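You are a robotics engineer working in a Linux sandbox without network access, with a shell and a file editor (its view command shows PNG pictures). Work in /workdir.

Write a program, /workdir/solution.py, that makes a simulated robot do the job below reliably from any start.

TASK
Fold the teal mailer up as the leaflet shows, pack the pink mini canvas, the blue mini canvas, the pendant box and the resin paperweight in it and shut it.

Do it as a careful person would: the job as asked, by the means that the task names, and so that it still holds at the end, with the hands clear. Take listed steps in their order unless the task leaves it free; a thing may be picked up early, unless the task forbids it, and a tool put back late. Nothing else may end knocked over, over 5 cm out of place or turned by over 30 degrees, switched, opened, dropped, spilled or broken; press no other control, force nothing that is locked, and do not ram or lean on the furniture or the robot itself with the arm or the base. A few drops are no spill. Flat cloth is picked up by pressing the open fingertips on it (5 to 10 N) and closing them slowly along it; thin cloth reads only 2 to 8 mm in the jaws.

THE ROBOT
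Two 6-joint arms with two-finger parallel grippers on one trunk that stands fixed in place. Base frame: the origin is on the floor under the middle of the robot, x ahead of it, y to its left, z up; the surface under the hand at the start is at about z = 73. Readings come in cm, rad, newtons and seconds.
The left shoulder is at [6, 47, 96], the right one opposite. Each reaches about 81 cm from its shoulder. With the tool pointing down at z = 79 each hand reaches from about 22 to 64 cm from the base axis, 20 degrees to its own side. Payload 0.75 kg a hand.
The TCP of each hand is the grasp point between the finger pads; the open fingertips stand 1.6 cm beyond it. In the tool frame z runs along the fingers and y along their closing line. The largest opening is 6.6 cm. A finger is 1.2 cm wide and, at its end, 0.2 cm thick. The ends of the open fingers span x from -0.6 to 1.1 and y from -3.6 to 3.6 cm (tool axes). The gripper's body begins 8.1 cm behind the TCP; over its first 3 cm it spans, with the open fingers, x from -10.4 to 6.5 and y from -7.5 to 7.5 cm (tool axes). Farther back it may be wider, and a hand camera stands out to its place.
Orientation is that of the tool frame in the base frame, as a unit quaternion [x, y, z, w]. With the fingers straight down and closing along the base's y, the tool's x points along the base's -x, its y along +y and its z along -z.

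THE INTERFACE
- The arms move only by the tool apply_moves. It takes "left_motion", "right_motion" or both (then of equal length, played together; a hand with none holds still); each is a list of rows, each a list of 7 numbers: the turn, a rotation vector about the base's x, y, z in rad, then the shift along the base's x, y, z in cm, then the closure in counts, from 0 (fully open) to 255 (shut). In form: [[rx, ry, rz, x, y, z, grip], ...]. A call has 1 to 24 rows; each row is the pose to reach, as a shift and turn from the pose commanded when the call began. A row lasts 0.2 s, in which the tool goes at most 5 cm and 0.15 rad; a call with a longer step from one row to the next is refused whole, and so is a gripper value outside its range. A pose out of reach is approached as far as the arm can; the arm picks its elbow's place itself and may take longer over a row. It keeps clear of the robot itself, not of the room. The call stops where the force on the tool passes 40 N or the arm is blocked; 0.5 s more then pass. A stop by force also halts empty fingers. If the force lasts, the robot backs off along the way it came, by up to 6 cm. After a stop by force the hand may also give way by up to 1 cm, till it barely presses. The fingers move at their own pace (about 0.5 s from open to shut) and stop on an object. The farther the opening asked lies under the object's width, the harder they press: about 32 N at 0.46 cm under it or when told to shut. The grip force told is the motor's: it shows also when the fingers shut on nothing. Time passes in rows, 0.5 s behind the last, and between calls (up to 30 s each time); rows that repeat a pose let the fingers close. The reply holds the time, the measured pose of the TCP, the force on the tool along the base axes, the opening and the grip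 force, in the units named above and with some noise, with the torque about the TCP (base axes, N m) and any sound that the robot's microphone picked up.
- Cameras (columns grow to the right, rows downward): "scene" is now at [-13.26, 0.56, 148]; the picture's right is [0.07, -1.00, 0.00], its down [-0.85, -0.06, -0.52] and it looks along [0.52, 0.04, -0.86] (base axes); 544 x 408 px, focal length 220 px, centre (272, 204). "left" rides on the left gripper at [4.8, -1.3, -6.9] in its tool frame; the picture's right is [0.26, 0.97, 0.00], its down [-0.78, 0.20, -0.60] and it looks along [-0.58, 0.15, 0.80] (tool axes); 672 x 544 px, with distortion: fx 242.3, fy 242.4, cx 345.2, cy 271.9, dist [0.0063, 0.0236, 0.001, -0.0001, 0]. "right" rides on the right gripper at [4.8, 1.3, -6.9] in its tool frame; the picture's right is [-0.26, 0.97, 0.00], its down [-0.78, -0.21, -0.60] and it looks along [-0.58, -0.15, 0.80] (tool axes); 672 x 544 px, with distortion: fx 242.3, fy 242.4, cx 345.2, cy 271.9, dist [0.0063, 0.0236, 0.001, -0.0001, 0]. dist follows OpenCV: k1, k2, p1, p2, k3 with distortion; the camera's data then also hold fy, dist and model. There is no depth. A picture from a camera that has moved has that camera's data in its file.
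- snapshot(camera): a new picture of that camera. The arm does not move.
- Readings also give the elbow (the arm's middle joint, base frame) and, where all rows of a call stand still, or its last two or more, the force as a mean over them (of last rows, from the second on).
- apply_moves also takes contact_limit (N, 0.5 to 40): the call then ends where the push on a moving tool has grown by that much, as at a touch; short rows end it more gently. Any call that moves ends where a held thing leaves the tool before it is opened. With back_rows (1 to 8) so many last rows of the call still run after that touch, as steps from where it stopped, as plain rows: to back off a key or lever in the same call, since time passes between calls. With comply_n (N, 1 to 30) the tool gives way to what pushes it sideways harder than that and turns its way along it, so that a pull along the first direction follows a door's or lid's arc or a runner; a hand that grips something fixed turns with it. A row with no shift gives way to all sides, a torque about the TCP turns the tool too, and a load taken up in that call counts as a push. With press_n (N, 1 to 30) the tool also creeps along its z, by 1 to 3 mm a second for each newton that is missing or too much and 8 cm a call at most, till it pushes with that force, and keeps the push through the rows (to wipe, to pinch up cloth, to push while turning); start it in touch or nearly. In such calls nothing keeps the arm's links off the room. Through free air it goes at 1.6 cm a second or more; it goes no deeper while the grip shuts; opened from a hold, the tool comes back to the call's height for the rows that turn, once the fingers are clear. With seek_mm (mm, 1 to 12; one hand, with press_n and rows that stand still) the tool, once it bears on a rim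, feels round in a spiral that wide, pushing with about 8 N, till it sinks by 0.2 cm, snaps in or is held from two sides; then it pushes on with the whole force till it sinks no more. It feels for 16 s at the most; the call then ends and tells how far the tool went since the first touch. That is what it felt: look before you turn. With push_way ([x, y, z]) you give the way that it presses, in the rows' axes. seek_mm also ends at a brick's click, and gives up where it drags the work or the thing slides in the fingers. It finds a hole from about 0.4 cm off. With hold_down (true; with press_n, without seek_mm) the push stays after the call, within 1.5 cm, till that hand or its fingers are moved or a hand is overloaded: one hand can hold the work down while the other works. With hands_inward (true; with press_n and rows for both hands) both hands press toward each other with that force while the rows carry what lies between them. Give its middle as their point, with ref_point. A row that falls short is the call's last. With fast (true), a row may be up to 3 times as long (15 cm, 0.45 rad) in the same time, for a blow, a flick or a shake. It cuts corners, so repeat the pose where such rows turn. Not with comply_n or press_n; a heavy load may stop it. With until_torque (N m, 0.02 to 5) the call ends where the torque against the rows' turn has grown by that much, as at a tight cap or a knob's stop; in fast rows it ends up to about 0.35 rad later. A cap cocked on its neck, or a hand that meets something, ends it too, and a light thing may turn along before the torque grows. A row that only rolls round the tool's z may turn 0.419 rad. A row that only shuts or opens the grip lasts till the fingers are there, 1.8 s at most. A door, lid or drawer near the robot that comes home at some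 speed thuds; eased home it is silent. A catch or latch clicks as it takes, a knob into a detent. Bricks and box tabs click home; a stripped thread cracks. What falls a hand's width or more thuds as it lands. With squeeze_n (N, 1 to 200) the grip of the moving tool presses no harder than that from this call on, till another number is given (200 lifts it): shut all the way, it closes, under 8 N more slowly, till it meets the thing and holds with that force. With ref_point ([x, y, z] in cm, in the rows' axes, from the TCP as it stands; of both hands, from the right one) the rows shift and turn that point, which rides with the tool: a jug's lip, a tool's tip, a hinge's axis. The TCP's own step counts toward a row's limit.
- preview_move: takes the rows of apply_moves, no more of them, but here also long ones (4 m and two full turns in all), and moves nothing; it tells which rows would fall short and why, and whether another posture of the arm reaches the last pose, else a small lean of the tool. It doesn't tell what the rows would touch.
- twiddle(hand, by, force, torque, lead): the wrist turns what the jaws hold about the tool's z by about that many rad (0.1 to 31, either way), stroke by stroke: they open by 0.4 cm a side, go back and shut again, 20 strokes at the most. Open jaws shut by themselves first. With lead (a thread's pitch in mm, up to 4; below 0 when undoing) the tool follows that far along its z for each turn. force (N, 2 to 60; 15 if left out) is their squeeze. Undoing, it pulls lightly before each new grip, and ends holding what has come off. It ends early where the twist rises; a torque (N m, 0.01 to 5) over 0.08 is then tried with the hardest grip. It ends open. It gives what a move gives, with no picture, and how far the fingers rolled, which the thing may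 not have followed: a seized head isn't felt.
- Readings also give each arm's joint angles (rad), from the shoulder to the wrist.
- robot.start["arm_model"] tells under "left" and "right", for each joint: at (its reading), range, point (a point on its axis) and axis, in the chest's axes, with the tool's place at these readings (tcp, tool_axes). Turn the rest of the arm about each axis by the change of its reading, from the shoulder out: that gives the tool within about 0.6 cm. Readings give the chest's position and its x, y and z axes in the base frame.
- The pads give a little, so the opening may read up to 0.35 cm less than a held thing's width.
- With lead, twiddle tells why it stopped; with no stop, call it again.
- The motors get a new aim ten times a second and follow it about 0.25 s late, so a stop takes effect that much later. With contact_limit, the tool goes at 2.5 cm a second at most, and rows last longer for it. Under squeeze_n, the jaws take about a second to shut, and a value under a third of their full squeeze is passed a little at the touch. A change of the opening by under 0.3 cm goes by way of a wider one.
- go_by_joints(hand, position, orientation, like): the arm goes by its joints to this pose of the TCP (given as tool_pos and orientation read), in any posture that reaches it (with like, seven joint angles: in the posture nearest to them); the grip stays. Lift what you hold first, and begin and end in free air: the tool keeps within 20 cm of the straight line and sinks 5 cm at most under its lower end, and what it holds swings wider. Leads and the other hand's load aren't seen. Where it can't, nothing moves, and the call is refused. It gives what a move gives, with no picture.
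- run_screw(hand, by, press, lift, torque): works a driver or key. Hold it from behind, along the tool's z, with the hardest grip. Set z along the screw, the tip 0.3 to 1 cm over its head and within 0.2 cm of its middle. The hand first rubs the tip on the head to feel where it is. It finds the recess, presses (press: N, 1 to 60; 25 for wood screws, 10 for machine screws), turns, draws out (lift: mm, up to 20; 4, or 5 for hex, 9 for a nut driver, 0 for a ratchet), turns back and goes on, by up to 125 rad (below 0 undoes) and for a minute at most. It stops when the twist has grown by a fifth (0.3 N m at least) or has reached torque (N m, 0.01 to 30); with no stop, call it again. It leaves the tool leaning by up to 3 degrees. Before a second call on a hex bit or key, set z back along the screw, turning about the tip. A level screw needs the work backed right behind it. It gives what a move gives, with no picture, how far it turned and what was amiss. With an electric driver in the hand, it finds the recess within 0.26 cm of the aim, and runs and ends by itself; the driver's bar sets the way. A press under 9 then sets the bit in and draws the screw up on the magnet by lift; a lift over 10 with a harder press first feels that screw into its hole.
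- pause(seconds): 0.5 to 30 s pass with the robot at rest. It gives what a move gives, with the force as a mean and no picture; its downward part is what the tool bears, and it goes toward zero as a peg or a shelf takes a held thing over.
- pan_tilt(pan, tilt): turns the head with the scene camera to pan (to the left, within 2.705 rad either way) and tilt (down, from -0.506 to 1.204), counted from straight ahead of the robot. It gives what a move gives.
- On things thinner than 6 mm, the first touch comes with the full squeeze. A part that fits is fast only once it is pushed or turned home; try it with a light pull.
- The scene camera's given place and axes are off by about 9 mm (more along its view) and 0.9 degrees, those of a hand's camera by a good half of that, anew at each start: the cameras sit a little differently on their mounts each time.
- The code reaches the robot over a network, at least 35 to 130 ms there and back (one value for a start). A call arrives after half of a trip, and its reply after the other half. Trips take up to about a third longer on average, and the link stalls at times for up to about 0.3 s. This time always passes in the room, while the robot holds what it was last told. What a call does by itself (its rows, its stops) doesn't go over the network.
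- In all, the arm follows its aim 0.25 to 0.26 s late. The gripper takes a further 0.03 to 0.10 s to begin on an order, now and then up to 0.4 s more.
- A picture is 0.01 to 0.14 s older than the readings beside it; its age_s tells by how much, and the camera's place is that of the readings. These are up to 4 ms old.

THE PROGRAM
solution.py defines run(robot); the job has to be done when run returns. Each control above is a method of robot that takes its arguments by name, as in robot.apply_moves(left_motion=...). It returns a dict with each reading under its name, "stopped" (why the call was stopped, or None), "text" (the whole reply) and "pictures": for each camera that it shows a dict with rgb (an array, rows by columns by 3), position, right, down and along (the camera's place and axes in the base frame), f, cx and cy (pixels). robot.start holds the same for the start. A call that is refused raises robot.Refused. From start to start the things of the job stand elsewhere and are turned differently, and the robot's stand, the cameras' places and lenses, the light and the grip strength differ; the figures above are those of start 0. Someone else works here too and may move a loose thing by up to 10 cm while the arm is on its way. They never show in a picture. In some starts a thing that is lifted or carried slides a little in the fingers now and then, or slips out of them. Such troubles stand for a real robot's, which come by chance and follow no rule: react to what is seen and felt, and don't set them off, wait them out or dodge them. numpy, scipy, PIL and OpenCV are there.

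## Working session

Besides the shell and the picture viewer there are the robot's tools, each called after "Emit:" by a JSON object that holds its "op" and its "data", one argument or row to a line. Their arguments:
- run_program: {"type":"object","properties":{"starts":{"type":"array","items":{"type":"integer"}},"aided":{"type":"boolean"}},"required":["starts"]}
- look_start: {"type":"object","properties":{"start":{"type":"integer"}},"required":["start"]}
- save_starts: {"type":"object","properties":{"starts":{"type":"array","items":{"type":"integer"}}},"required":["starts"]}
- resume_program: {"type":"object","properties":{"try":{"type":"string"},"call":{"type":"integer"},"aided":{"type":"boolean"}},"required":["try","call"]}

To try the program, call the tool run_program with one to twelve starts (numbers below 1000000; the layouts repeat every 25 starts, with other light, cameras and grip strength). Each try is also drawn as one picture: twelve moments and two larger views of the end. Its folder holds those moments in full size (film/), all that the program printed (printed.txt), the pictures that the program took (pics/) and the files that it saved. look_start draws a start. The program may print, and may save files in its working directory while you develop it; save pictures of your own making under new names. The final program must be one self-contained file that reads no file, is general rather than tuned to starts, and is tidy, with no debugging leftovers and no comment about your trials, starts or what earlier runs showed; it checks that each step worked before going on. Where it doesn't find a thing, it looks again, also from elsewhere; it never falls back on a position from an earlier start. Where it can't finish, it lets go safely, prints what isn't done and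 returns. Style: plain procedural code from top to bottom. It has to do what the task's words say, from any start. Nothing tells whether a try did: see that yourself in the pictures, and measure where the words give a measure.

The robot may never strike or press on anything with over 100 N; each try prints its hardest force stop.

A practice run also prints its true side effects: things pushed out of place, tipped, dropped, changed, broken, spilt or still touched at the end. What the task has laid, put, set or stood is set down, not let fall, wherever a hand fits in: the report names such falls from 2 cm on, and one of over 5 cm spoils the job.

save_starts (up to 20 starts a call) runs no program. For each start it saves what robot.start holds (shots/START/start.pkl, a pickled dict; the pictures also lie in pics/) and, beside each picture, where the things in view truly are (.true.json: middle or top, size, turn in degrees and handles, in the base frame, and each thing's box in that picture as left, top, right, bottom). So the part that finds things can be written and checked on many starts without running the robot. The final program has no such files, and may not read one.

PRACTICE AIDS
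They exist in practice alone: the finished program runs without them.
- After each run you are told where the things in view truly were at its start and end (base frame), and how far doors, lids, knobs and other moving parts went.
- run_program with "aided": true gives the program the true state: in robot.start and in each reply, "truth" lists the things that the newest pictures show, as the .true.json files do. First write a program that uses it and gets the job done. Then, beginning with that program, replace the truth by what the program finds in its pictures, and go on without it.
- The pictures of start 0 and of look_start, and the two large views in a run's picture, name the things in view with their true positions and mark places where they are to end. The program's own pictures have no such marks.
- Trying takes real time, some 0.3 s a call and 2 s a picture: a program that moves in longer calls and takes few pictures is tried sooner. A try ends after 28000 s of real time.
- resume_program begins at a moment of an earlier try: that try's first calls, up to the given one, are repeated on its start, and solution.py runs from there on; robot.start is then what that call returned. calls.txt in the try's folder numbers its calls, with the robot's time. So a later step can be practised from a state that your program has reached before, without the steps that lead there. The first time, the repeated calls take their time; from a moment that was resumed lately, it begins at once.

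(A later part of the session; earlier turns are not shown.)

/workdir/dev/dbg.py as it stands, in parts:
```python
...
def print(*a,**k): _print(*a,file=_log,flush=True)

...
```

View /workdir/runs/092_start209/film.png

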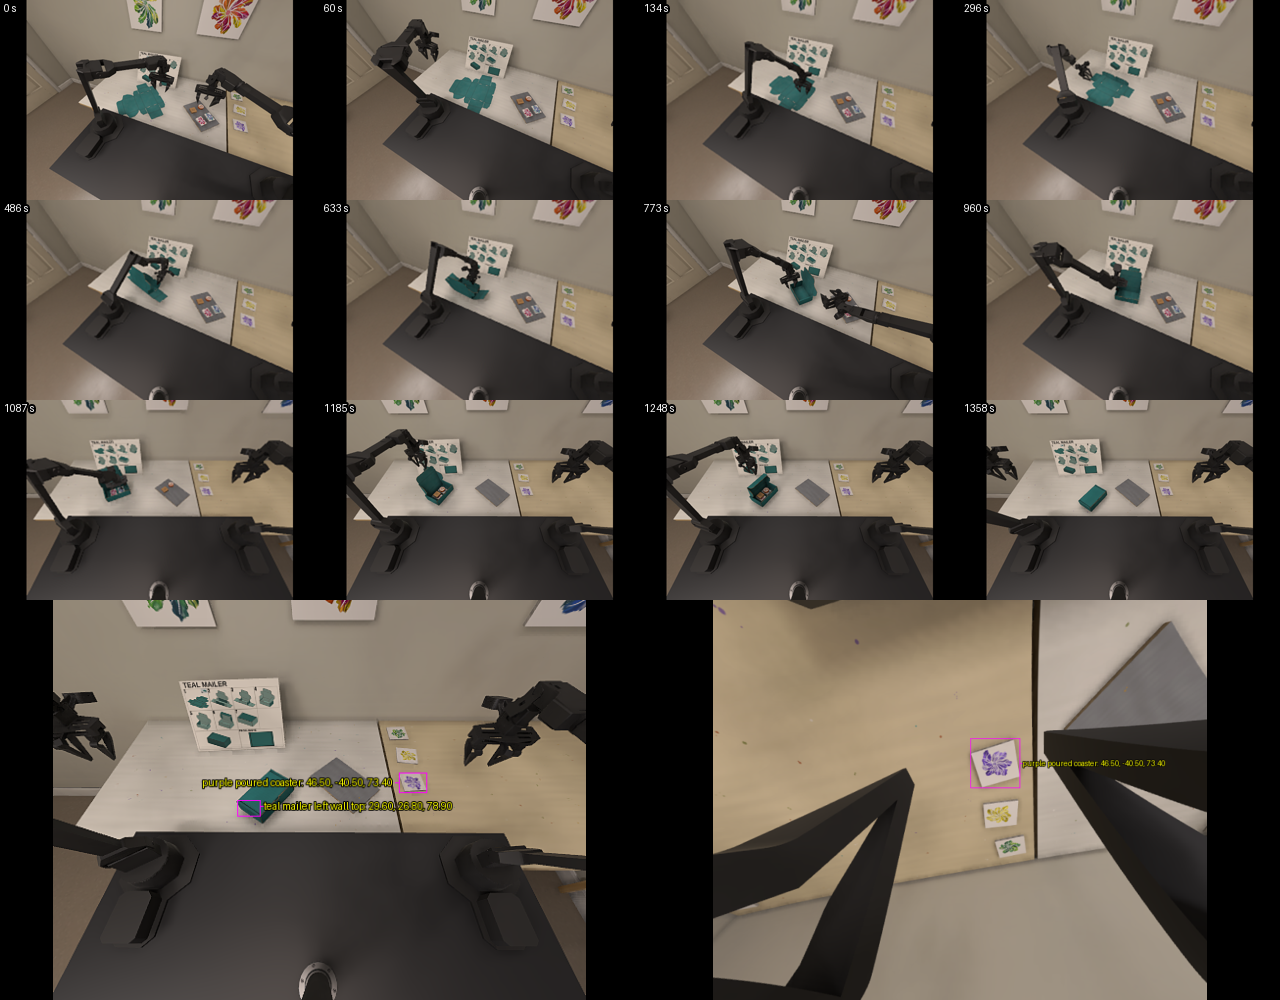

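View /workdir/runs/092_start203/film.png

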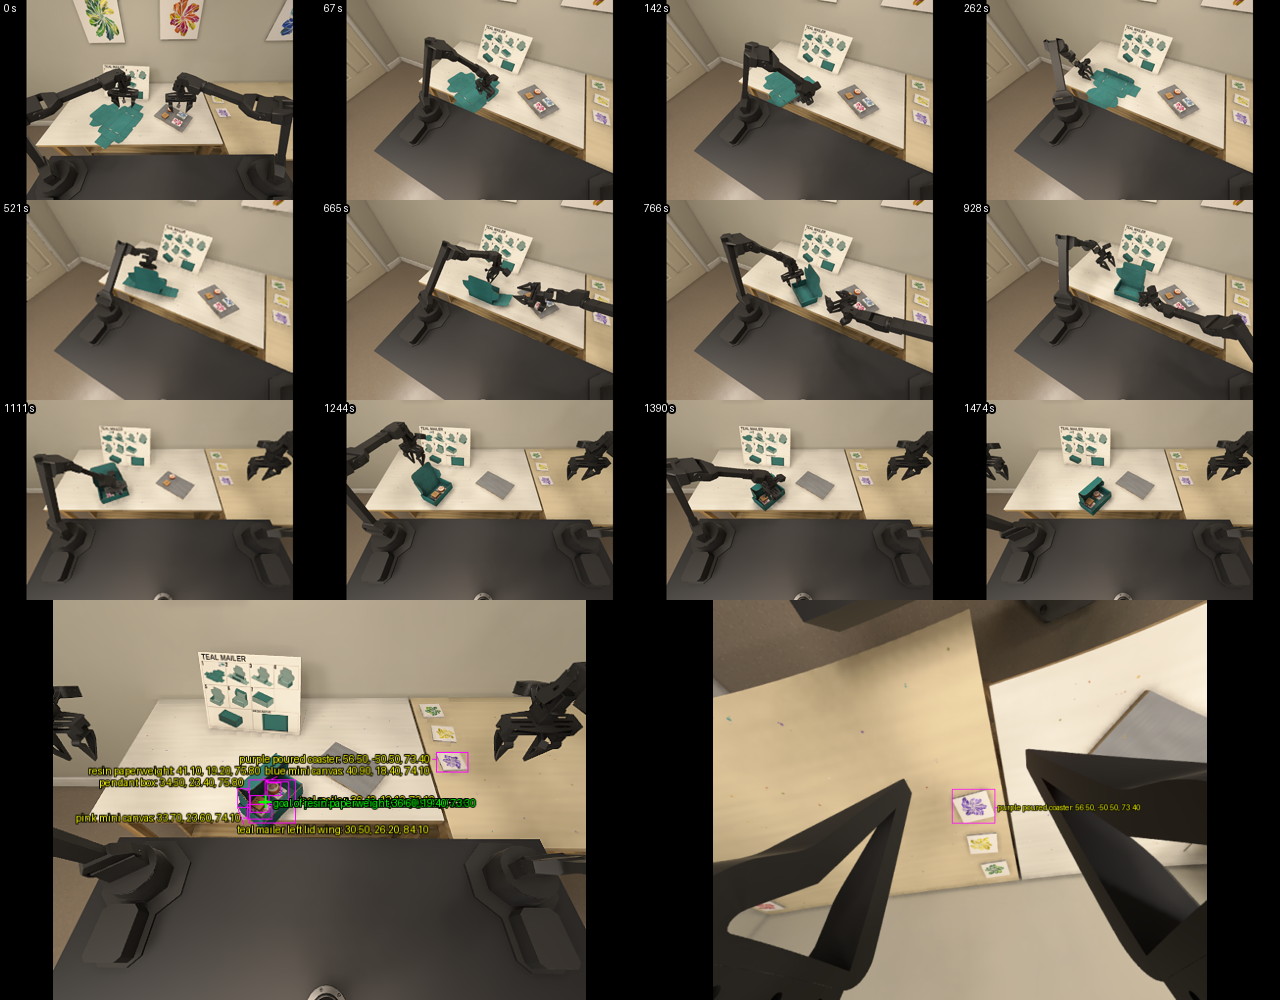

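```bash
cd /workdir; python3 -c "
from PIL import Image
a=Image.open('runs/092_start209/film/11_1358s.png'); print(a.size)
import glob
fs=sorted(glob.glob('runs/092_start209/pics/*.png')); print(fs[-12:])
fs=sorted(glob.glob('runs/092_start203/pics/*.png')); print(fs[-22:])
"; tail -70 runs/092_start209/calls.txt | cut -c1-200
```

```text
(640, 400)
['runs/092_start209/pics/667_scene.png', 'runs/092_start209/pics/669_left.png', 'runs/092_start209/pics/670_scene.png', 'runs/092_start209/pics/672_left.png', 'runs/092_start209/pics/682_left.png', 'runs/092_start209/pics/683_left.png', 'runs/092_start209/pics/686_left.png', 'runs/092_start209/pics/687_scene.png', 'runs/092_start209/pics/689_left.png', 'runs/092_start209/pics/690_scene.png', 'runs/092_start209/pics/692_left.png', 'runs/092_start209/pics/704_left.png']
['runs/092_start203/pics/706_left.png', 'runs/092_start203/pics/707_left.png', 'runs/092_start203/pics/709_left.png', 'runs/092_start203/pics/710_scene.png', 'runs/092_start203/pics/712_left.png', 'runs/092_start203/pics/724_left.png', 'runs/092_start203/pics/726_left.png', 'runs/092_start203/pics/727_left.png', 'runs/092_start203/pics/729_left.png', 'runs/092_start203/pics/730_scene.png', 'runs/092_start203/pics/737_left.png', 'runs/092_start203/pics/739_left.png', 'runs/092_start203/pics/740_scene.png', 'runs/092_start203/pics/742_left.png', 'runs/092_start203/pics/750_left.png', 'runs/092_start203/pics/751_left.png', 'runs/092_start203/pics/754_left.png', 'runs/092_start203/pics/755_scene.png', 'runs/092_start203/pics/757_left.png', 'runs/092_start203/pics/766_left.png', 'runs/092_start203/pics/768_left.png', 'runs/092_start203/pics/769_left.png']
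594 1184.7 s snapshot
595 1186.0 s apply_moves
596 1186.8 s apply_moves
597 1187.6 s apply_moves
598 1189.0 s apply_moves
599 1194.3 s apply_moves
600 1196.3 s apply_moves
601 1197.4 s pause
602 1201.2 s apply_moves
603 1202.5 s apply_moves
604 1203.4 s apply_moves
605 1203.5 s snapshot
606 1207.5 s apply_moves
607 1207.5 s snapshot
608 1207.7 s snapshot
609 1209.1 s apply_moves
610 1209.2 s snapshot
611 1210.1 s apply_moves
612 1215.5 s apply_moves
613 1221.2 s apply_moves
614 1226.1 s apply_moves
615 1226.9 s apply_moves
616 1228.1 s apply_moves
617 1233.5 s apply_moves
618 1234.3 s apply_moves
619 1234.3 s snapshot
620 1237.8 s snapshot
621 1243.7 s apply_moves
622 1244.9 s apply_moves
623 1244.9 s snapshot
624 1245.9 s snapshot
625 1247.5 s apply_moves
626 1247.5 s snapshot
627 1247.7 s snapshot
628 1248.8 s apply_moves
629 1248.9 s snapshot
630 1249.8 s apply_moves
631 1256.0 s apply_moves
632 1260.3 s apply_moves
633 1265.0 s apply_moves
634 1268.0 s apply_moves
635 1282.6 s pause
636 1283.4 s apply_moves
637 1284.6 s apply_moves
638 1290.0 s apply_moves
639 1290.0 s snapshot
640 1293.6 s snapshot
641 1299.5 s apply_moves
642 1300.5 s apply_moves
643 1300.5 s snapshot
644 1301.6 s snapshot
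645 1303.2 s apply_moves
646 1303.2 s snapshot
647 1303.4 s snapshot
648 1304.3 s apply_moves
649 1304.4 s snapshot
650 1305.3 s apply_moves
651 1311.5 s apply_moves
652 1314.9 s apply_moves
653 1315.8 s apply_moves
654 1317.7 s apply_moves
655 1322.3 s apply_moves
656 1325.4 s apply_moves
657 1340.0 s pause
658 1341.0 s apply_moves
659 1342.2 s apply_moves
660 1347.4 s apply_moves
661 1347.4 s snapshot
662 1356.3 s apply_moves
663 1357.9 s apply_moves
```

```bash
cd /workdir; grep -n "^def " solution.py; sed -n '/^def close_mailer/,$p' solution.py
```

```text
16:def unit(v):
20:def turn_about(axis, degrees):
24:def sine(degrees):
28:def cosine(degrees):
32:def wrap(degrees):
36:def pose(turn, place):
43:def nudge(v):
48:def frame(along, closing):
55:def flat_pose(x, y, yaw):
59:def yaw_of(T):
69:def mirrored(half):
73:def make_panels():
100:def make_chart():
121:def fold(angles):
133:def on_panel(angles, name, x, y, up=0.0):
140:def surface(angles):
149:def cast(shape, eye, rays):
163:def camera_of(pic):
169:def distort(pic, x, y):
176:def project(pic, cam, points):
183:def rays_of(pic, cam, pixels):
193:def sample(image, pixels):
198:def in_picture(pic, pixels, margin):
203:def channels(pic):
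220:def rim_points(shape, eye, rim):
229:def outline_in(pic, cam, angles):
244:def find_edges(pic, uv, normal, reach):
262:def fit_view(pic, view, slack, angles, loose, reaches, start=None):
300:def silhouette_miss(pic, cam, angles):
313:def search_mailer(pic, angles, yaws):
325:def level(T):
329:def mailer_in_scene(pic, angles, yaws):
340:def fit_hand_view(pic, view, slack, angles, loose, wide, start=None):
356:def seek_in_view(pic, view, slack, angles, loose):
368:def finger_edges(opening):
382:def finger_steps(pic, mount, pieces, reach):
400:def fit_mount(pic, mount, opening):
420:def nominal_mount(hand):
430:def arm_chain(model, chest):
439:def forward(chain, q):
450:def jacobian(T, axes, points):
454:def gap(goal, T):
459:def inverse(chain, goal, q):
472:def postures_for(chain, goal):
485:def follow(chain, q, poses):
502:def counts(opening):
506:def note(reply):
514:def read_pose(hand):
518:def true_pose(hand):
524:def joints(hand):
528:def as_read(hand, T):
533:def between(T, goal, step, turn):
540:def rebase(hand):
545:def commands_through(hand, way, step, turn, led):
562:def play(ways, step=3.5, turn=0.125, touching=False, led=True, **options):
581:def move(hand, *goals, grip=None, **options):
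585:def aim_of(hand):
591:def settle(hand, goal, near=0.2, tries=2):
601:def shifted(T, by):
605:def tip_of(finger=0, opening=6.6):
610:def at(point, turn, tip):
615:def wait(seconds):
619:def snapshot(camera):
623:def begin(robot):
643:def plan_posture(hand, poses):
650:def strain(hand, poses):
654:def raised(T, height):
658:def swing(hand, q):
671:def passing_height(T):
681:def travel(hand, goal, height=TABLE + 9, grip=None, then=()):
706:def park(hand):
712:def look(hand, loose=None, wide=1, astray=0.25):
746:def seen_from_head():
754:def square_up(seen, trust):
764:def overview():
771:def find_mailer(loose=None):
788:def see_mailer(loose=None, wide=2):
793:def apart(T, U):
798:def come_to(way_of, loose, grip=0):
816:def pinch(hand, T):
823:def has_card(hand):
827:def unpinch(hand, opening=4.0):
836:def pressing(force):
840:def press_down(hand, T, force, **options):
848:def lift_off(hand, by=5, grip=None, **options):
854:def middle_of(M):
859:def ride(stops):
869:def drag(spots, shift, turn):
894:def bring_blank():
918:def angle_of(name):
922:def outward(side):
926:def stepwise(stops, size=8):
932:def rolled(out, s, roll):
937:def on_flap(hinge, s, angle, radius=2.9):
943:def better_way_round(way_of):
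948:def lift_edge(name, hinge, depth):
977:def scoop_up(hinge, name, length):
1002:def raise_flap(hinge, name, length, edge, bring):
1012:def take_flap(hinge, name, s, then=list):
1029:def bend(hinge, name, s, to):
1037:def leave_flap(hinge, name, s, rest):
1045:def carry_way(goal, by):
1058:def carried(s, goal, by):
1064:def slide(s, goal, by):
1072:def leave_front(s):
1080:def carry(goal):
1097:def station(x, y, yaw, near=3):
1110:def fold_front():
1128:def wall_of(ear):
1132:def on_ear(ear, s, slant, wall, angle, back=0.0):
1140:def work_ear(ear, stops, slants):
1173:def fold_back():
1181:def fold_ear(ear):
1191:def tipped(side, slope):
1198:def crease_sides():
1221:def on_wing(side, gap=0.0):
1228:def hold_lid(side):
1240:def lean_lid(to):
1249:def leave_lid():
1255:def pitched(out, lean, pitch):
1260:def corner(finger=0, opening=6.6):
1264:def by_side(side, x, z, lean, opening=0.0, y=4.0, pitch=32):
1270:def behind(side, x, z, lean, wall=10.2):
1275:def astride(side, z, pitch=32, x=9.55):
1279:def side_view(side, height=11):
1286:def side_names(side):
1290:def see_curl(side):
1298:def stand_side(side):
1310:def gather_side(side):
1317:def roll_side(side):
1327:def press_home(side, clicks, pitch, most):
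1345:def lock_side(side, clicks):
1370:def close_side(side):
1400:def colour_of(name, pic):
1419:def spot_thing(name, pic, cam, centre, span, top):
1431:def rim_of(name):
1442:def fit_thing(name, pic, cam, near, deep=0.0, yaw=0.0, trust=0.0):
1485:def hold_of(name, way, pitch):
1491:def covered(pic, place, radii):
1498:def see_thing(name):
1511:def look_at_thing(hand, name, near):
1524:def holds(hand, name):
1528:def reach_of(hand, T):
1533:def choose_hold(name, T):
1546:def let_go(hand, opening, rise=6):
1551:def take_thing(hand, name, T, hold):
1576:def set_down(hand, name, T, opening):
1586:def relay_place(hand, name, hold, pic, error):
1603:def berth_of(name):
1607:def lies_inside(T):
1611:def stow(name):
1631:def pack(name):
1671:def on_rim(height, back=0.0, dive=19):
1679:def pin_down():
1690:def unpin():
1697:def on_card(name, spot, slant, s, angles, back=0.0):
1705:def crease_flap(name, spot, slants, crease, peak, rest, seconds):
1730:def fold_wing(side):
1748:def fold_tuck():
1754:def on_lid(back, lid, point, turn, tip):
1761:def cupping(s, back, lid, tuck, lean):
1769:def on_top(s, lid, lean, opening):
1775:def follows(way):
1786:def see_lid():
1802:def lid_is_shut(s):
1816:def shut_lid():
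1844:def press_lid():
1852:def close_mailer():
1863:def job():
1880:def clear_hands():
1891:def run(robot):
def close_mailer():
    """Shuts the lid from wherever it stands. If it hangs half down, its flap has missed, and it is first taken back up."""
    if angle_of('lid') > 64:
        return press_lid()
    if angle_of('lid') > 40:
        crease_flap('tuck', (-6.3, 25.2), [-60, -75], 'lid', -15, 5, 2)
        see_mailer({'lid': 48, 'tuck': 24})
    return angle_of('lid') <= 40 and (angle_of('tuck') > 36 or fold_tuck()) and shut_lid()


# ---------------------------------------------------------------- the job
def job():
    """The steps in their order: what each is, and the call that does it and tells whether it worked."""
    return [('find the mailer', find_mailer),
            ('fold the front wall up', fold_front),
            ('fold the back wall up and its right ear in', fold_back),
            ('fold the left back ear in', fold_ear, 'bearL'),
            ('fold the left front ear in', fold_ear, 'fearL'),
            ('fold the right front ear in', fold_ear, 'fearR'),
            ('raise the side walls', crease_sides),
            ('lock the right side wall', close_side, 'R'),
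            ('lock the left side wall', close_side, 'L'),
            ('bend the right wing of the lid', fold_wing, 'R'),
            ('bend the left wing of the lid', fold_wing, 'L'),
            *[('pack the ' + name, pack, name) for name in THINGS],
            ('shut the lid', close_mailer)]


def clear_hands():
    """Sets down whatever a hand still holds, and takes both hands away."""
    for hand in HANDS:
        if S['grip'][hand] and S['now'][hand + '_grip_width'] > 3.5 and S['now'][hand + '_grip_force'] > 5:
            T = aim_of(hand)
            move(hand, shifted(T, UP * (TABLE + 1 - T[2, 3])), contact_limit=8)
        if S['grip'][hand]:
            unpinch(hand, 6.6)
        park(hand)


def run(robot):
    begin(robot)
    steps = job()
    try:
        park('right')
        while steps and any(steps[0][1](*steps[0][2:]) for _ in range(4)):
            steps.pop(0)
    except robot.Refused as refusal:
        print('A move was refused:', refusal)
    clear_hands()
    print('Not done: ' + ', '.join(step[0] for step in steps) if steps else 'The mailer is folded, packed and shut.')
```

```bash
cd /workdir; sed -n '/^def on_rim/,/^def close_mailer/p' solution.py; python3 -c "
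from PIL import Image
import glob
ims=[Image.open('runs/092_start209/film/11_1358s.png').convert('RGB').crop((240,120,440,260)).resize((800,560),Image.LANCZOS), Image.open('runs/092_start209/pics/704_left.png').convert('RGB')]
W=Image.new('RGB',(1472,560)); W.paste(ims[0],(0,0)); W.paste(ims[1],(800,0)); W.save('/tmp/e209.png')
"
```

```text
def on_rim(height, back=0.0, dive=19):
    """The right tool's pose with its shut fingers over the top of the right wall, reaching straight out from the shoulder."""
    point = (S['mailer'] @ [9.5, -3, 6.3 + height, 1])[:3]
    out = unit((point - S['shift']['right'] - S['chain']['right']['points'][0]) * (1, 1, 0))
    turn = frame(out * cosine(dive) - UP * sine(dive), np.cross(UP, out)) @ S['twist']['right']
    return pose(turn, point - back * out - turn @ [1.2, 0, -0.2])


def pin_down():
    """Holds the mailer down by its right wall with the right hand. Tells whether the hand bears on it."""
    if not (travel('right', on_rim(9, 14, 55), TABLE + 14, grip=255) and move('right', on_rim(4, 6))):
        return False
    look('right', None, 0.1, 1.5)
    move('right', on_rim(2))
    settle('right', on_rim(2))
    move('right', on_rim(-3), step=1, touching=True)
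    return true_pose('right')[2, 3] - aim_of('right')[2, 3] > 1.6


def unpin():
    """Takes the right hand off the wall."""
    move('right', on_rim(2), touching=True)
    rebase('right')
    move('right', on_rim(4, 6), on_rim(9, 14, 55))


def on_card(name, spot, slant, s, angles, back=0.0):
    """The tool's pose with its tips at a spot of a panel, some creases being at other angles than now.
    The fingers come from the blank's lid end, slanted toward its x."""
    turns, shifts = fold({**S['angles'], **angles})
    k, out = NAMES.index(name), np.array([sine(slant), cosine(slant), 0])
    return at(turns[k] @ (np.array([*spot, 0]) + back * out) + shifts[k], turns[k] @ frame(-out, s * UP), tip_of())


def crease_flap(name, spot, slants, crease, peak, rest, seconds):
    """Pinches a flap of the lid, bends a crease to the peak, holds it there and eases it back. Tells whether the flap was held all the way."""
    def way(s, slant):
        return [on_card(name, spot, slant, s, {}, 6)] + [on_card(name, spot, slant, s, {crease: a}) for a in np.linspace(angle_of(crease), peak, 5)]

    def on(angle, back=0.0):
        return on_card(name, spot, slant, s, {crease: angle}, back)

    s, slant = min([(s, slant) for s in (1, -1) for slant in slants], key=lambda c: strain('left', way(*c)))
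    if not come_to(lambda: way(s, slant), {name: 6, 'lid': 4}):
        return False
    start = angle_of(crease)
    move('left', on(start, 4), on(start), grip=counts(4.5))
    held = pinch('left', on(start))
    if held:
        move('left', *[on(a) for a, in stepwise([[start], [peak]])], touching=True, turn=0.09)
        held = has_card('left') and apart(true_pose('left'), on(peak)) < 4
        wait(seconds)
        move('left', *[on(a) for a, in stepwise([[peak], [rest]])], touching=True, turn=0.09)
        S['angles'][crease] = rest
    unpinch('left')
    move('left', on(angle_of(crease), 7))
    return held


def fold_wing(side):
    """Bends a wing of the lid inward while the other hand holds the mailer."""
    name = 'wing' + side
    if not station(*((39, 27, 97) if side == 'R' else (43, 25, -88)), 2):
        return False
    yaw = yaw_of(S['mailer'])
    if side == 'R':
        done = hold_lid('L') and crease_flap(name, (11.4, 18.6), [56], name, 150, 100, 24)
        leave_lid()
    else:
        done = pin_down() and crease_flap(name, (-11.4, 18.6), [-60], name, 153, 100, 24)
        unpin()
    park('right')
    travel('left', overview(), TABLE + 17)
    S['angles'][name] = 85 if done else 48
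    return see_mailer({name: 3 if done else 48, 'lid': 4}) and done and abs(wrap(yaw_of(S['mailer']) - yaw)) < 20


def fold_tuck():
    """Bends the tuck flap only so far that it will still spring against the front wall and keep the lid shut."""
    done = station(43, 33, -28) and crease_flap('tuck', (0, 25.7), [0, 15, -15], 'tuck', 112, 56, 0.5)
    return see_mailer({'tuck': 24, 'lid': 6}) and done and angle_of('tuck') > 30


def on_lid(back, lid, point, turn, tip):
    """The tool's pose that puts a tip at a point, both point and turn being given as on the flat blank and riding with the lid."""
    turns, shifts = fold({'back': back, 'lid': lid})
    k = NAMES.index('lid')
    return at(turns[k] @ point + shifts[k], turns[k] @ turn, tip)


def cupping(s, back, lid, tuck, lean):
    """The pose and grip that put one fingertip on the lid's back and the other on the tuck flap's, the hand leaning toward the lid's back."""
    tip = np.array([0, 23.15 + 3.5 * cosine(tuck) + 0.14 * sine(tuck), 3.5 * sine(tuck) - 0.14 * cosine(tuck)])
    along, closing = np.array([0, -cosine(lean), sine(lean)]), np.array([0, sine(lean), cosine(lean)])
    opening = np.clip((tip[2] + 0.14) / closing[2] + np.interp(tuck, (70, 100), (1.2, 0)), 0, 6.6)
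    return on_lid(back, lid, tip, frame(along, s * closing), tip_of(s, opening)), counts(opening)


def on_top(s, lid, lean, opening):
    """The pose and grip that keep one fingertip on the lid's back while the other swings clear of the tuck flap."""
    turn = frame([0, -cosine(lean), sine(lean)], s * np.array([0, sine(lean), cosine(lean)]))
    return on_lid(90, lid, np.array([0, 19.6, -0.14]), turn, tip_of(-s, opening)), counts(opening)


def follows(way):
    """Takes the left hand along a way of poses and grips, and goes on where the card has merely shifted between its fingers."""
    for _ in range(4):
        if play({'left': way}, **GENTLY):
            return apart(true_pose('left'), aim_of('left')) < 2
        if 'left the tool' not in str(S['now']['stopped']):
            break
        way = way[np.argmin([apart(T, true_pose('left')) for T, _ in way]):]
    return False


def see_lid():
    """Finds out whether the lid is shut, hangs on its tuck flap or stands open. Tells whether the mailer was recognised."""
    pic, before, T = snapshot('left'), S['mailer'], true_pose('left')

    def view(w):
        return np.linalg.inv(before @ nudge([0, 0, *w[:3], 0])) @ pose(T[:3, :3] @ cv2.Rodrigues(w[3:6])[0], T[:3, 3] + w[6:]) @ S['mount']['left']

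    slack = np.array([0.07, 1.8, 1.8, 0.055, 0.055, 0.055, 0.5, 0.5, 0.45])
    fits = [seek_in_view(pic, view, slack, {**S['angles'], 'lid': lid, 'tuck': tuck}, {'lid': 6}) for lid, tuck in ((90, 90), (55, 45), (30, 58), (12, 58))]
    _, angles, matched, total = min(fits, key=lambda fit: silhouette_miss(pic, view(fit[0]), fit[1]))
    if matched < max(40, 0.55 * total):
        return False
    S['angles'] = angles
    return True


def lid_is_shut(s):
    """Presses the lid for a while, takes the hand off and looks at it from the front, or else from above."""
    if apart(true_pose('left'), on_top(s, 96, 88, 6.6)[0]) < 3:
        move('left', *[aim_of('left')] * 12, **pressing(11))
        wait(14)
    lift_off('left', 8, grip=0)
    S['angles'].update(back=90, lid=20, tuck=60)
    travel('left', at([0, -14, 16], frame([0, 1, -0.9], [s, 0, 0]), tip_of()), TABLE + 22)
    seen = see_lid() or (travel('left', overview(), TABLE + 22) and see_lid())
    if not seen or angle_of('lid') < 84:
        see_mailer({'lid': 12 if seen else 78, 'tuck': 24})
    return angle_of('lid') >= 84


def shut_lid():
    """Pinches lid and tuck flap together to a wedge, leads the flap in behind the front wall, then presses the lid home."""
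    def stops():
        back, lid, tuck = angle_of('back'), angle_of('lid'), angle_of('tuck')
        return [(back, lid, tuck - 10, 25), (back, lid, 80, 30), (back, lid + 6, 108, 33), (back, lid + 8, 128, 28),
                (90, max(lid + 12, 24), 128, 28), (90, 72, 128, 28)]

    def way(s):
        return [cupping(s, *stop)[0] for stop in stops()]

    def poised(back):
        T = way(s)[0]
        return shifted(T, -back * T[:3, 2])

    if not station(43, 34, -26, 10 if strain('left', way(better_way_round(way))) < 1.2 else 4):
        return False
    s = better_way_round(way)
    if not come_to(lambda: [poised(5)] + way(s), {'tuck': 6, 'lid': 4}):
        return False
    move('left', poised(1.5), grip=cupping(s, *stops()[0])[1])
    look('left', {'tuck': 4, 'lid': 3}, 0.8)
    settle('left', poised(0.3), 0.15)
    if follows([cupping(s, *stop) for stop in stops()[:1] + stepwise(stops(), 5)]):
        release = [(72, 28, 3.4), (73, 45, 3.4), (75, 58, 4), (78, 70, 5.2), (81, 80, 6.6), (96, 88, 6.6)]
        follows([on_top(s, *stop) for stop in stepwise(release, 4)])
    return lid_is_shut(s)


def press_lid():
    """Presses down a lid whose tuck flap is already in."""
    s = better_way_round(lambda s: [on_top(s, lid, 88, 6.6)[0] for lid in (50, 96)])
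    if travel('left', on_top(s, 50, 88, 6.6)[0], TABLE + 17, grip=0):
        follows([on_top(s, lid, 88, 6.6) for lid in range(50, 97, 2)])
    return lid_is_shut(s)


def close_mailer():
```

View /tmp/e209.png

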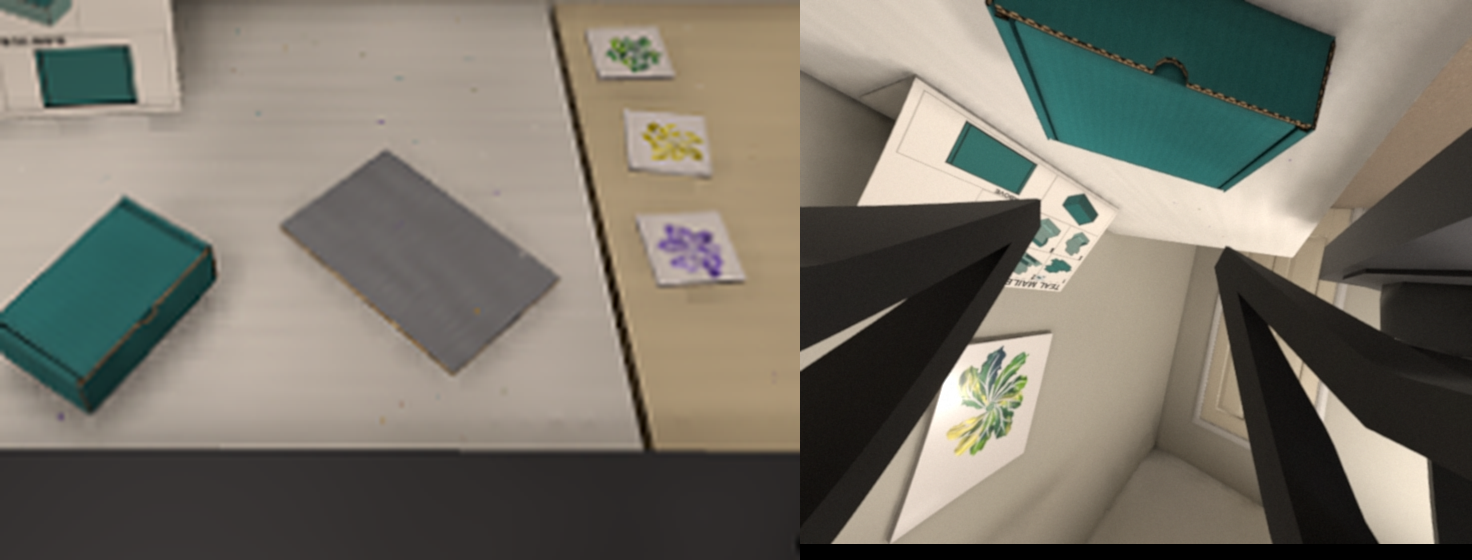

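```bash
cd /workdir; python3 - <<'E'
from PIL import Image, ImageDraw
import glob,os
for run,n in (('203',36),('209',24)):
    fs=[f for f in sorted(glob.glob(f'runs/092_start{run}/pics/*_left.png'))][-n:]
    print([os.path.basename(f) for f in fs])
    fs=fs[:24] if run=='209' else fs[6:30]
    W=Image.new('RGB',(6*336,4*272))
    for i,f in enumerate(fs):
        im=Image.open(f).convert('RGB').resize((336,272)); ImageDraw.Draw(im).text((4,4),os.path.basename(f),fill=(255,255,0)); W.paste(im,((i%6)*336,(i//6)*272))
    W.save(f'/tmp/m{run}.png')
E
tail -130 runs/092_start203/calls.txt | awk '{printf "%s:%s:%s ", $1,$2,substr($4,1,4)}'
```

```text
['582_left.png', '602_left.png', '610_left.png', '612_left.png', '620_left.png', '621_left.png', '642_left.png', '651_left.png', '653_left.png', '661_left.png', '662_left.png', '664_left.png', '673_left.png', '675_left.png', '686_left.png', '688_left.png', '691_left.png', '704_left.png', '706_left.png', '707_left.png', '709_left.png', '712_left.png', '724_left.png', '726_left.png', '727_left.png', '729_left.png', '737_left.png', '739_left.png', '742_left.png', '750_left.png', '751_left.png', '754_left.png', '757_left.png', '766_left.png', '768_left.png', '769_left.png']
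['589_left.png', '590_left.png', '607_left.png', '613_left.png', '615_left.png', '622_left.png', '623_left.png', '625_left.png', '634_left.png', '636_left.png', '648_left.png', '650_left.png', '653_left.png', '662_left.png', '663_left.png', '666_left.png', '669_left.png', '672_left.png', '682_left.png', '683_left.png', '686_left.png', '689_left.png', '692_left.png', '704_left.png']
602:1201.3:appl 603:1201.4:snap 604:1202.3:appl 605:1203.1:appl 606:1203.9:appl 607:1204.9:appl 608:1205.7:appl 609:1208.2:appl 610:1209.0:appl 611:1213.5:appl 612:1213.6:snap 613:1216.0:appl 614:1216.1:snap 615:1217.3:appl 616:1218.1:appl 617:1219.0:appl 618:1220.0:appl 619:1221.0:appl 620:1222.2:appl 621:1223.5:appl 622:1223.6:snap 623:1223.9:snap 624:1229.4:appl 625:1229.5:snap 626:1230.5:snap 627:1231.8:appl 628:1232.6:appl 629:1234.0:appl 630:1236.1:appl 631:1236.9:appl 632:1238.1:appl 633:1239.1:appl 634:1239.2:snap 635:1243.2:appl 636:1243.3:snap 637:1243.5:snap 638:1244.8:appl 639:1245.6:appl 640:1247.0:appl 641:1252.4:appl 642:1253.8:appl 643:1255.0:paus 644:1258.8:appl 645:1260.0:appl 646:1261.0:appl 647:1261.1:snap 648:1265.1:appl 649:1265.2:snap 650:1265.4:snap 651:1266.5:appl 652:1266.6:snap 653:1267.6:appl 654:1273.0:appl 655:1278.9:appl 656:1280.1:appl 657:1280.9:appl 658:1285.5:appl 659:1288.5:appl 660:1303.2:paus 661:1304.0:appl 662:1305.2:appl 663:1310.6:appl 664:1311.4:appl 665:1311.5:snap 666:1320.0:appl 667:1320.1:snap 668:1323.7:snap 669:1327.7:appl 670:1327.8:snap 671:1328.0:snap 672:1329.4:appl 673:1329.5:snap 674:1330.5:appl 675:1331.3:appl 676:1337.2:appl 677:1341.7:appl 678:1346.6:appl 679:1349.6:appl 680:1364.2:paus 681:1365.0:appl 682:1366.2:appl 683:1371.7:appl 684:1372.6:appl 685:1372.7:snap 686:1380.7:appl 687:1380.8:snap 688:1384.4:snap 689:1389.6:appl 690:1389.7:snap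 691:1390.0:snap 692:1391.3:appl 693:1392.7:appl 694:1394.3:appl 695:1395.1:appl 696:1396.3:appl 697:1397.5:appl 698:1397.6:snap 699:1400.9:appl 700:1401.0:snap 701:1401.3:snap 702:1402.4:appl 703:1402.5:snap 704:1403.5:appl 705:1404.3:appl 706:1410.4:appl 707:1414.7:appl 708:1415.5:appl 709:1416.7:appl 710:1421.5:appl 711:1421.7:snap 712:1425.2:snap 713:1432.2:appl 714:1433.2:appl 715:1433.3:snap 716:1433.5:snap 717:1434.6:appl 718:1434.7:snap 719:1435.6:appl 720:1441.6:appl 721:1445.7:appl 722:1446.8:appl 723:1451.4:appl 724:1452.2:appl 725:1453.4:appl 726:1458.4:appl 727:1458.5:snap 728:1465.9:appl 729:1466.0:snap 730:1469.3:snap 731:1474.0:appl 
```

View /tmp/m203.png

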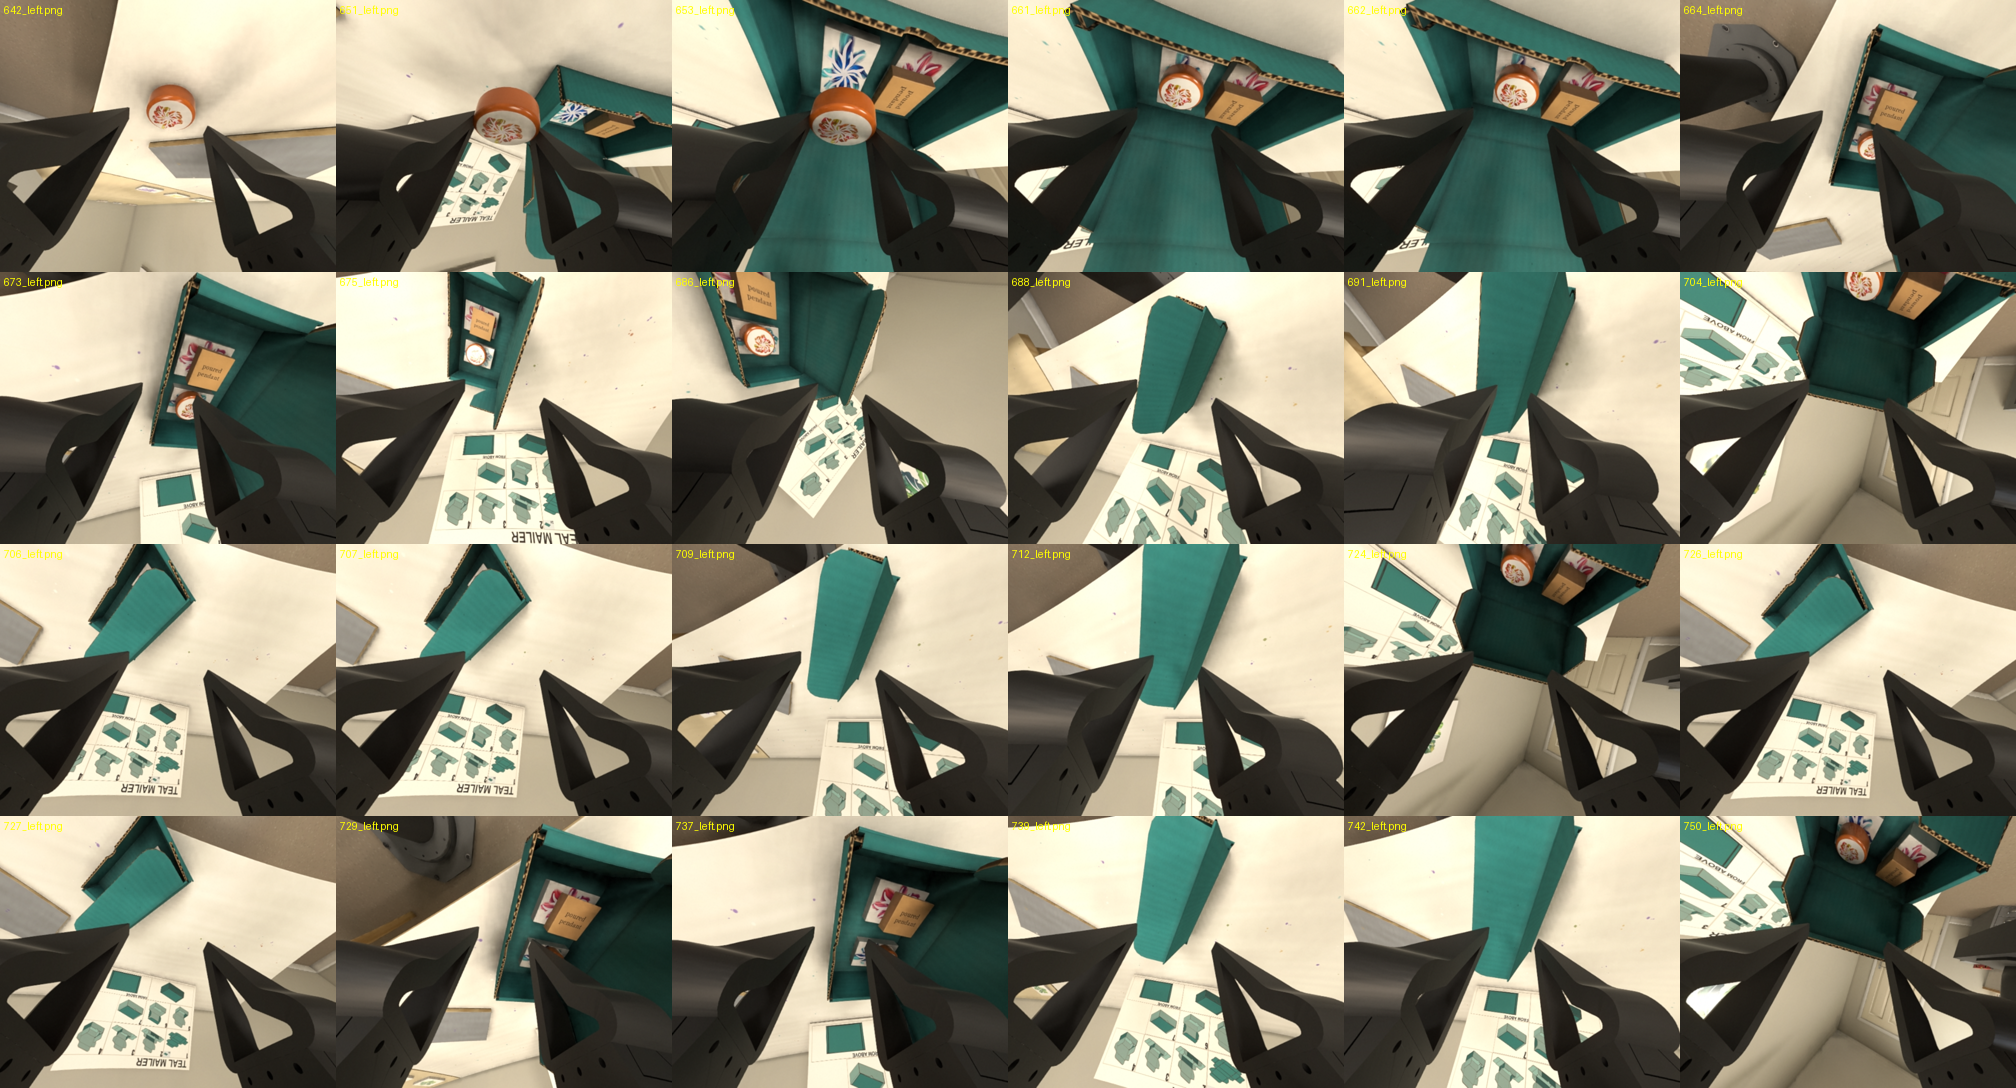

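View /tmp/m209.png

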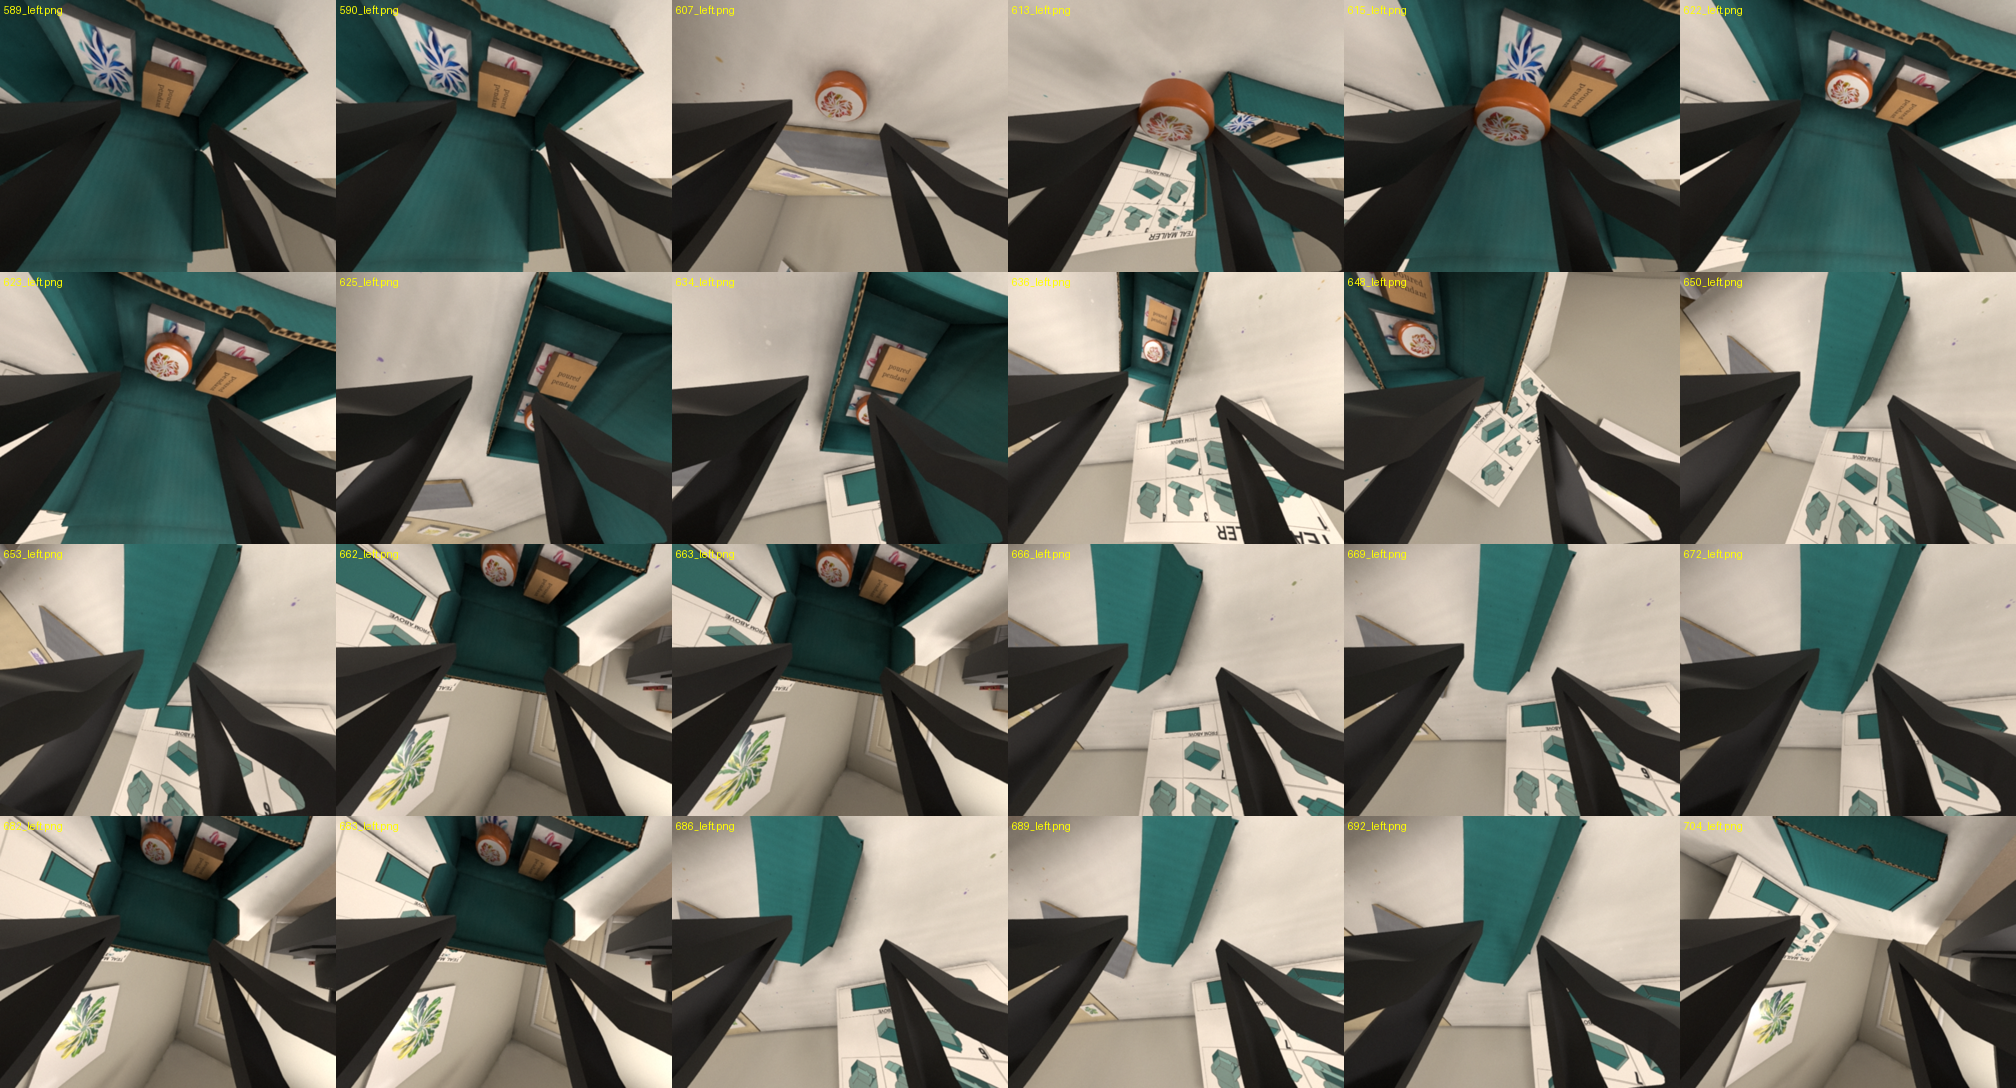

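```bash
cd /workdir; python3 - <<'E'
from PIL import Image, ImageDraw, ImageEnhance
import numpy as np
L=[('203','704'),('203','724'),('203','750'),('203','766'),('209','662'),('209','682')]
W=Image.new('RGB',(3*660,2*600))
for i,(r,n) in enumerate(L):
    im=Image.open(f'runs/092_start{r}/pics/{n}_left.png').convert('RGB').crop((150,0,590,400)).resize((660,600),Image.LANCZOS)
    a=(np.asarray(im)/255.)**0.5*255
    im=Image.fromarray(a.astype('uint8')); ImageDraw.Draw(im).text((4,4),r+' '+n,fill=(255,0,0)); W.paste(im,((i%3)*660,(i//3)*600))
W.save('/tmp/z.png')
E
for s in 200 201 202 203 204 205 206 207 208 209 210 211; do echo -n "$s calls $(wc -l < runs/092_start$s/calls.txt) t $(tail -1 runs/092_start$s/calls.txt | awk '{print $2}') ; long pauses: "; awk '$4=="pause"{ if ($2-p>13 && $2-p<16) printf "%s ", $1} {p=$2}' runs/092_start$s/calls.txt; echo; done
```

```text
200 calls 656 t 1298.4 ; long pauses: 650 
201 calls 795 t 1474.2 ; long pauses: 789 
202 calls 666 t 1345.3 ; long pauses: 659 
203 calls 731 t 1474.0 ; long pauses: 660 680 
204 calls 639 t 1288.9 ; long pauses: 632 
205 calls 646 t 1285.1 ; long pauses: 640 
206 calls 657 t 1262.7 ; long pauses: 651 
207 calls 660 t 1308.0 ; long pauses: 654 
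208 calls 700 t 1415.7 ; long pauses: 694 
209 calls 663 t 1357.9 ; long pauses: 635 657 
210 calls 622 t 1235.0 ; long pauses: 615 
211 calls 610 t 1232.6 ; long pauses: 604 
```

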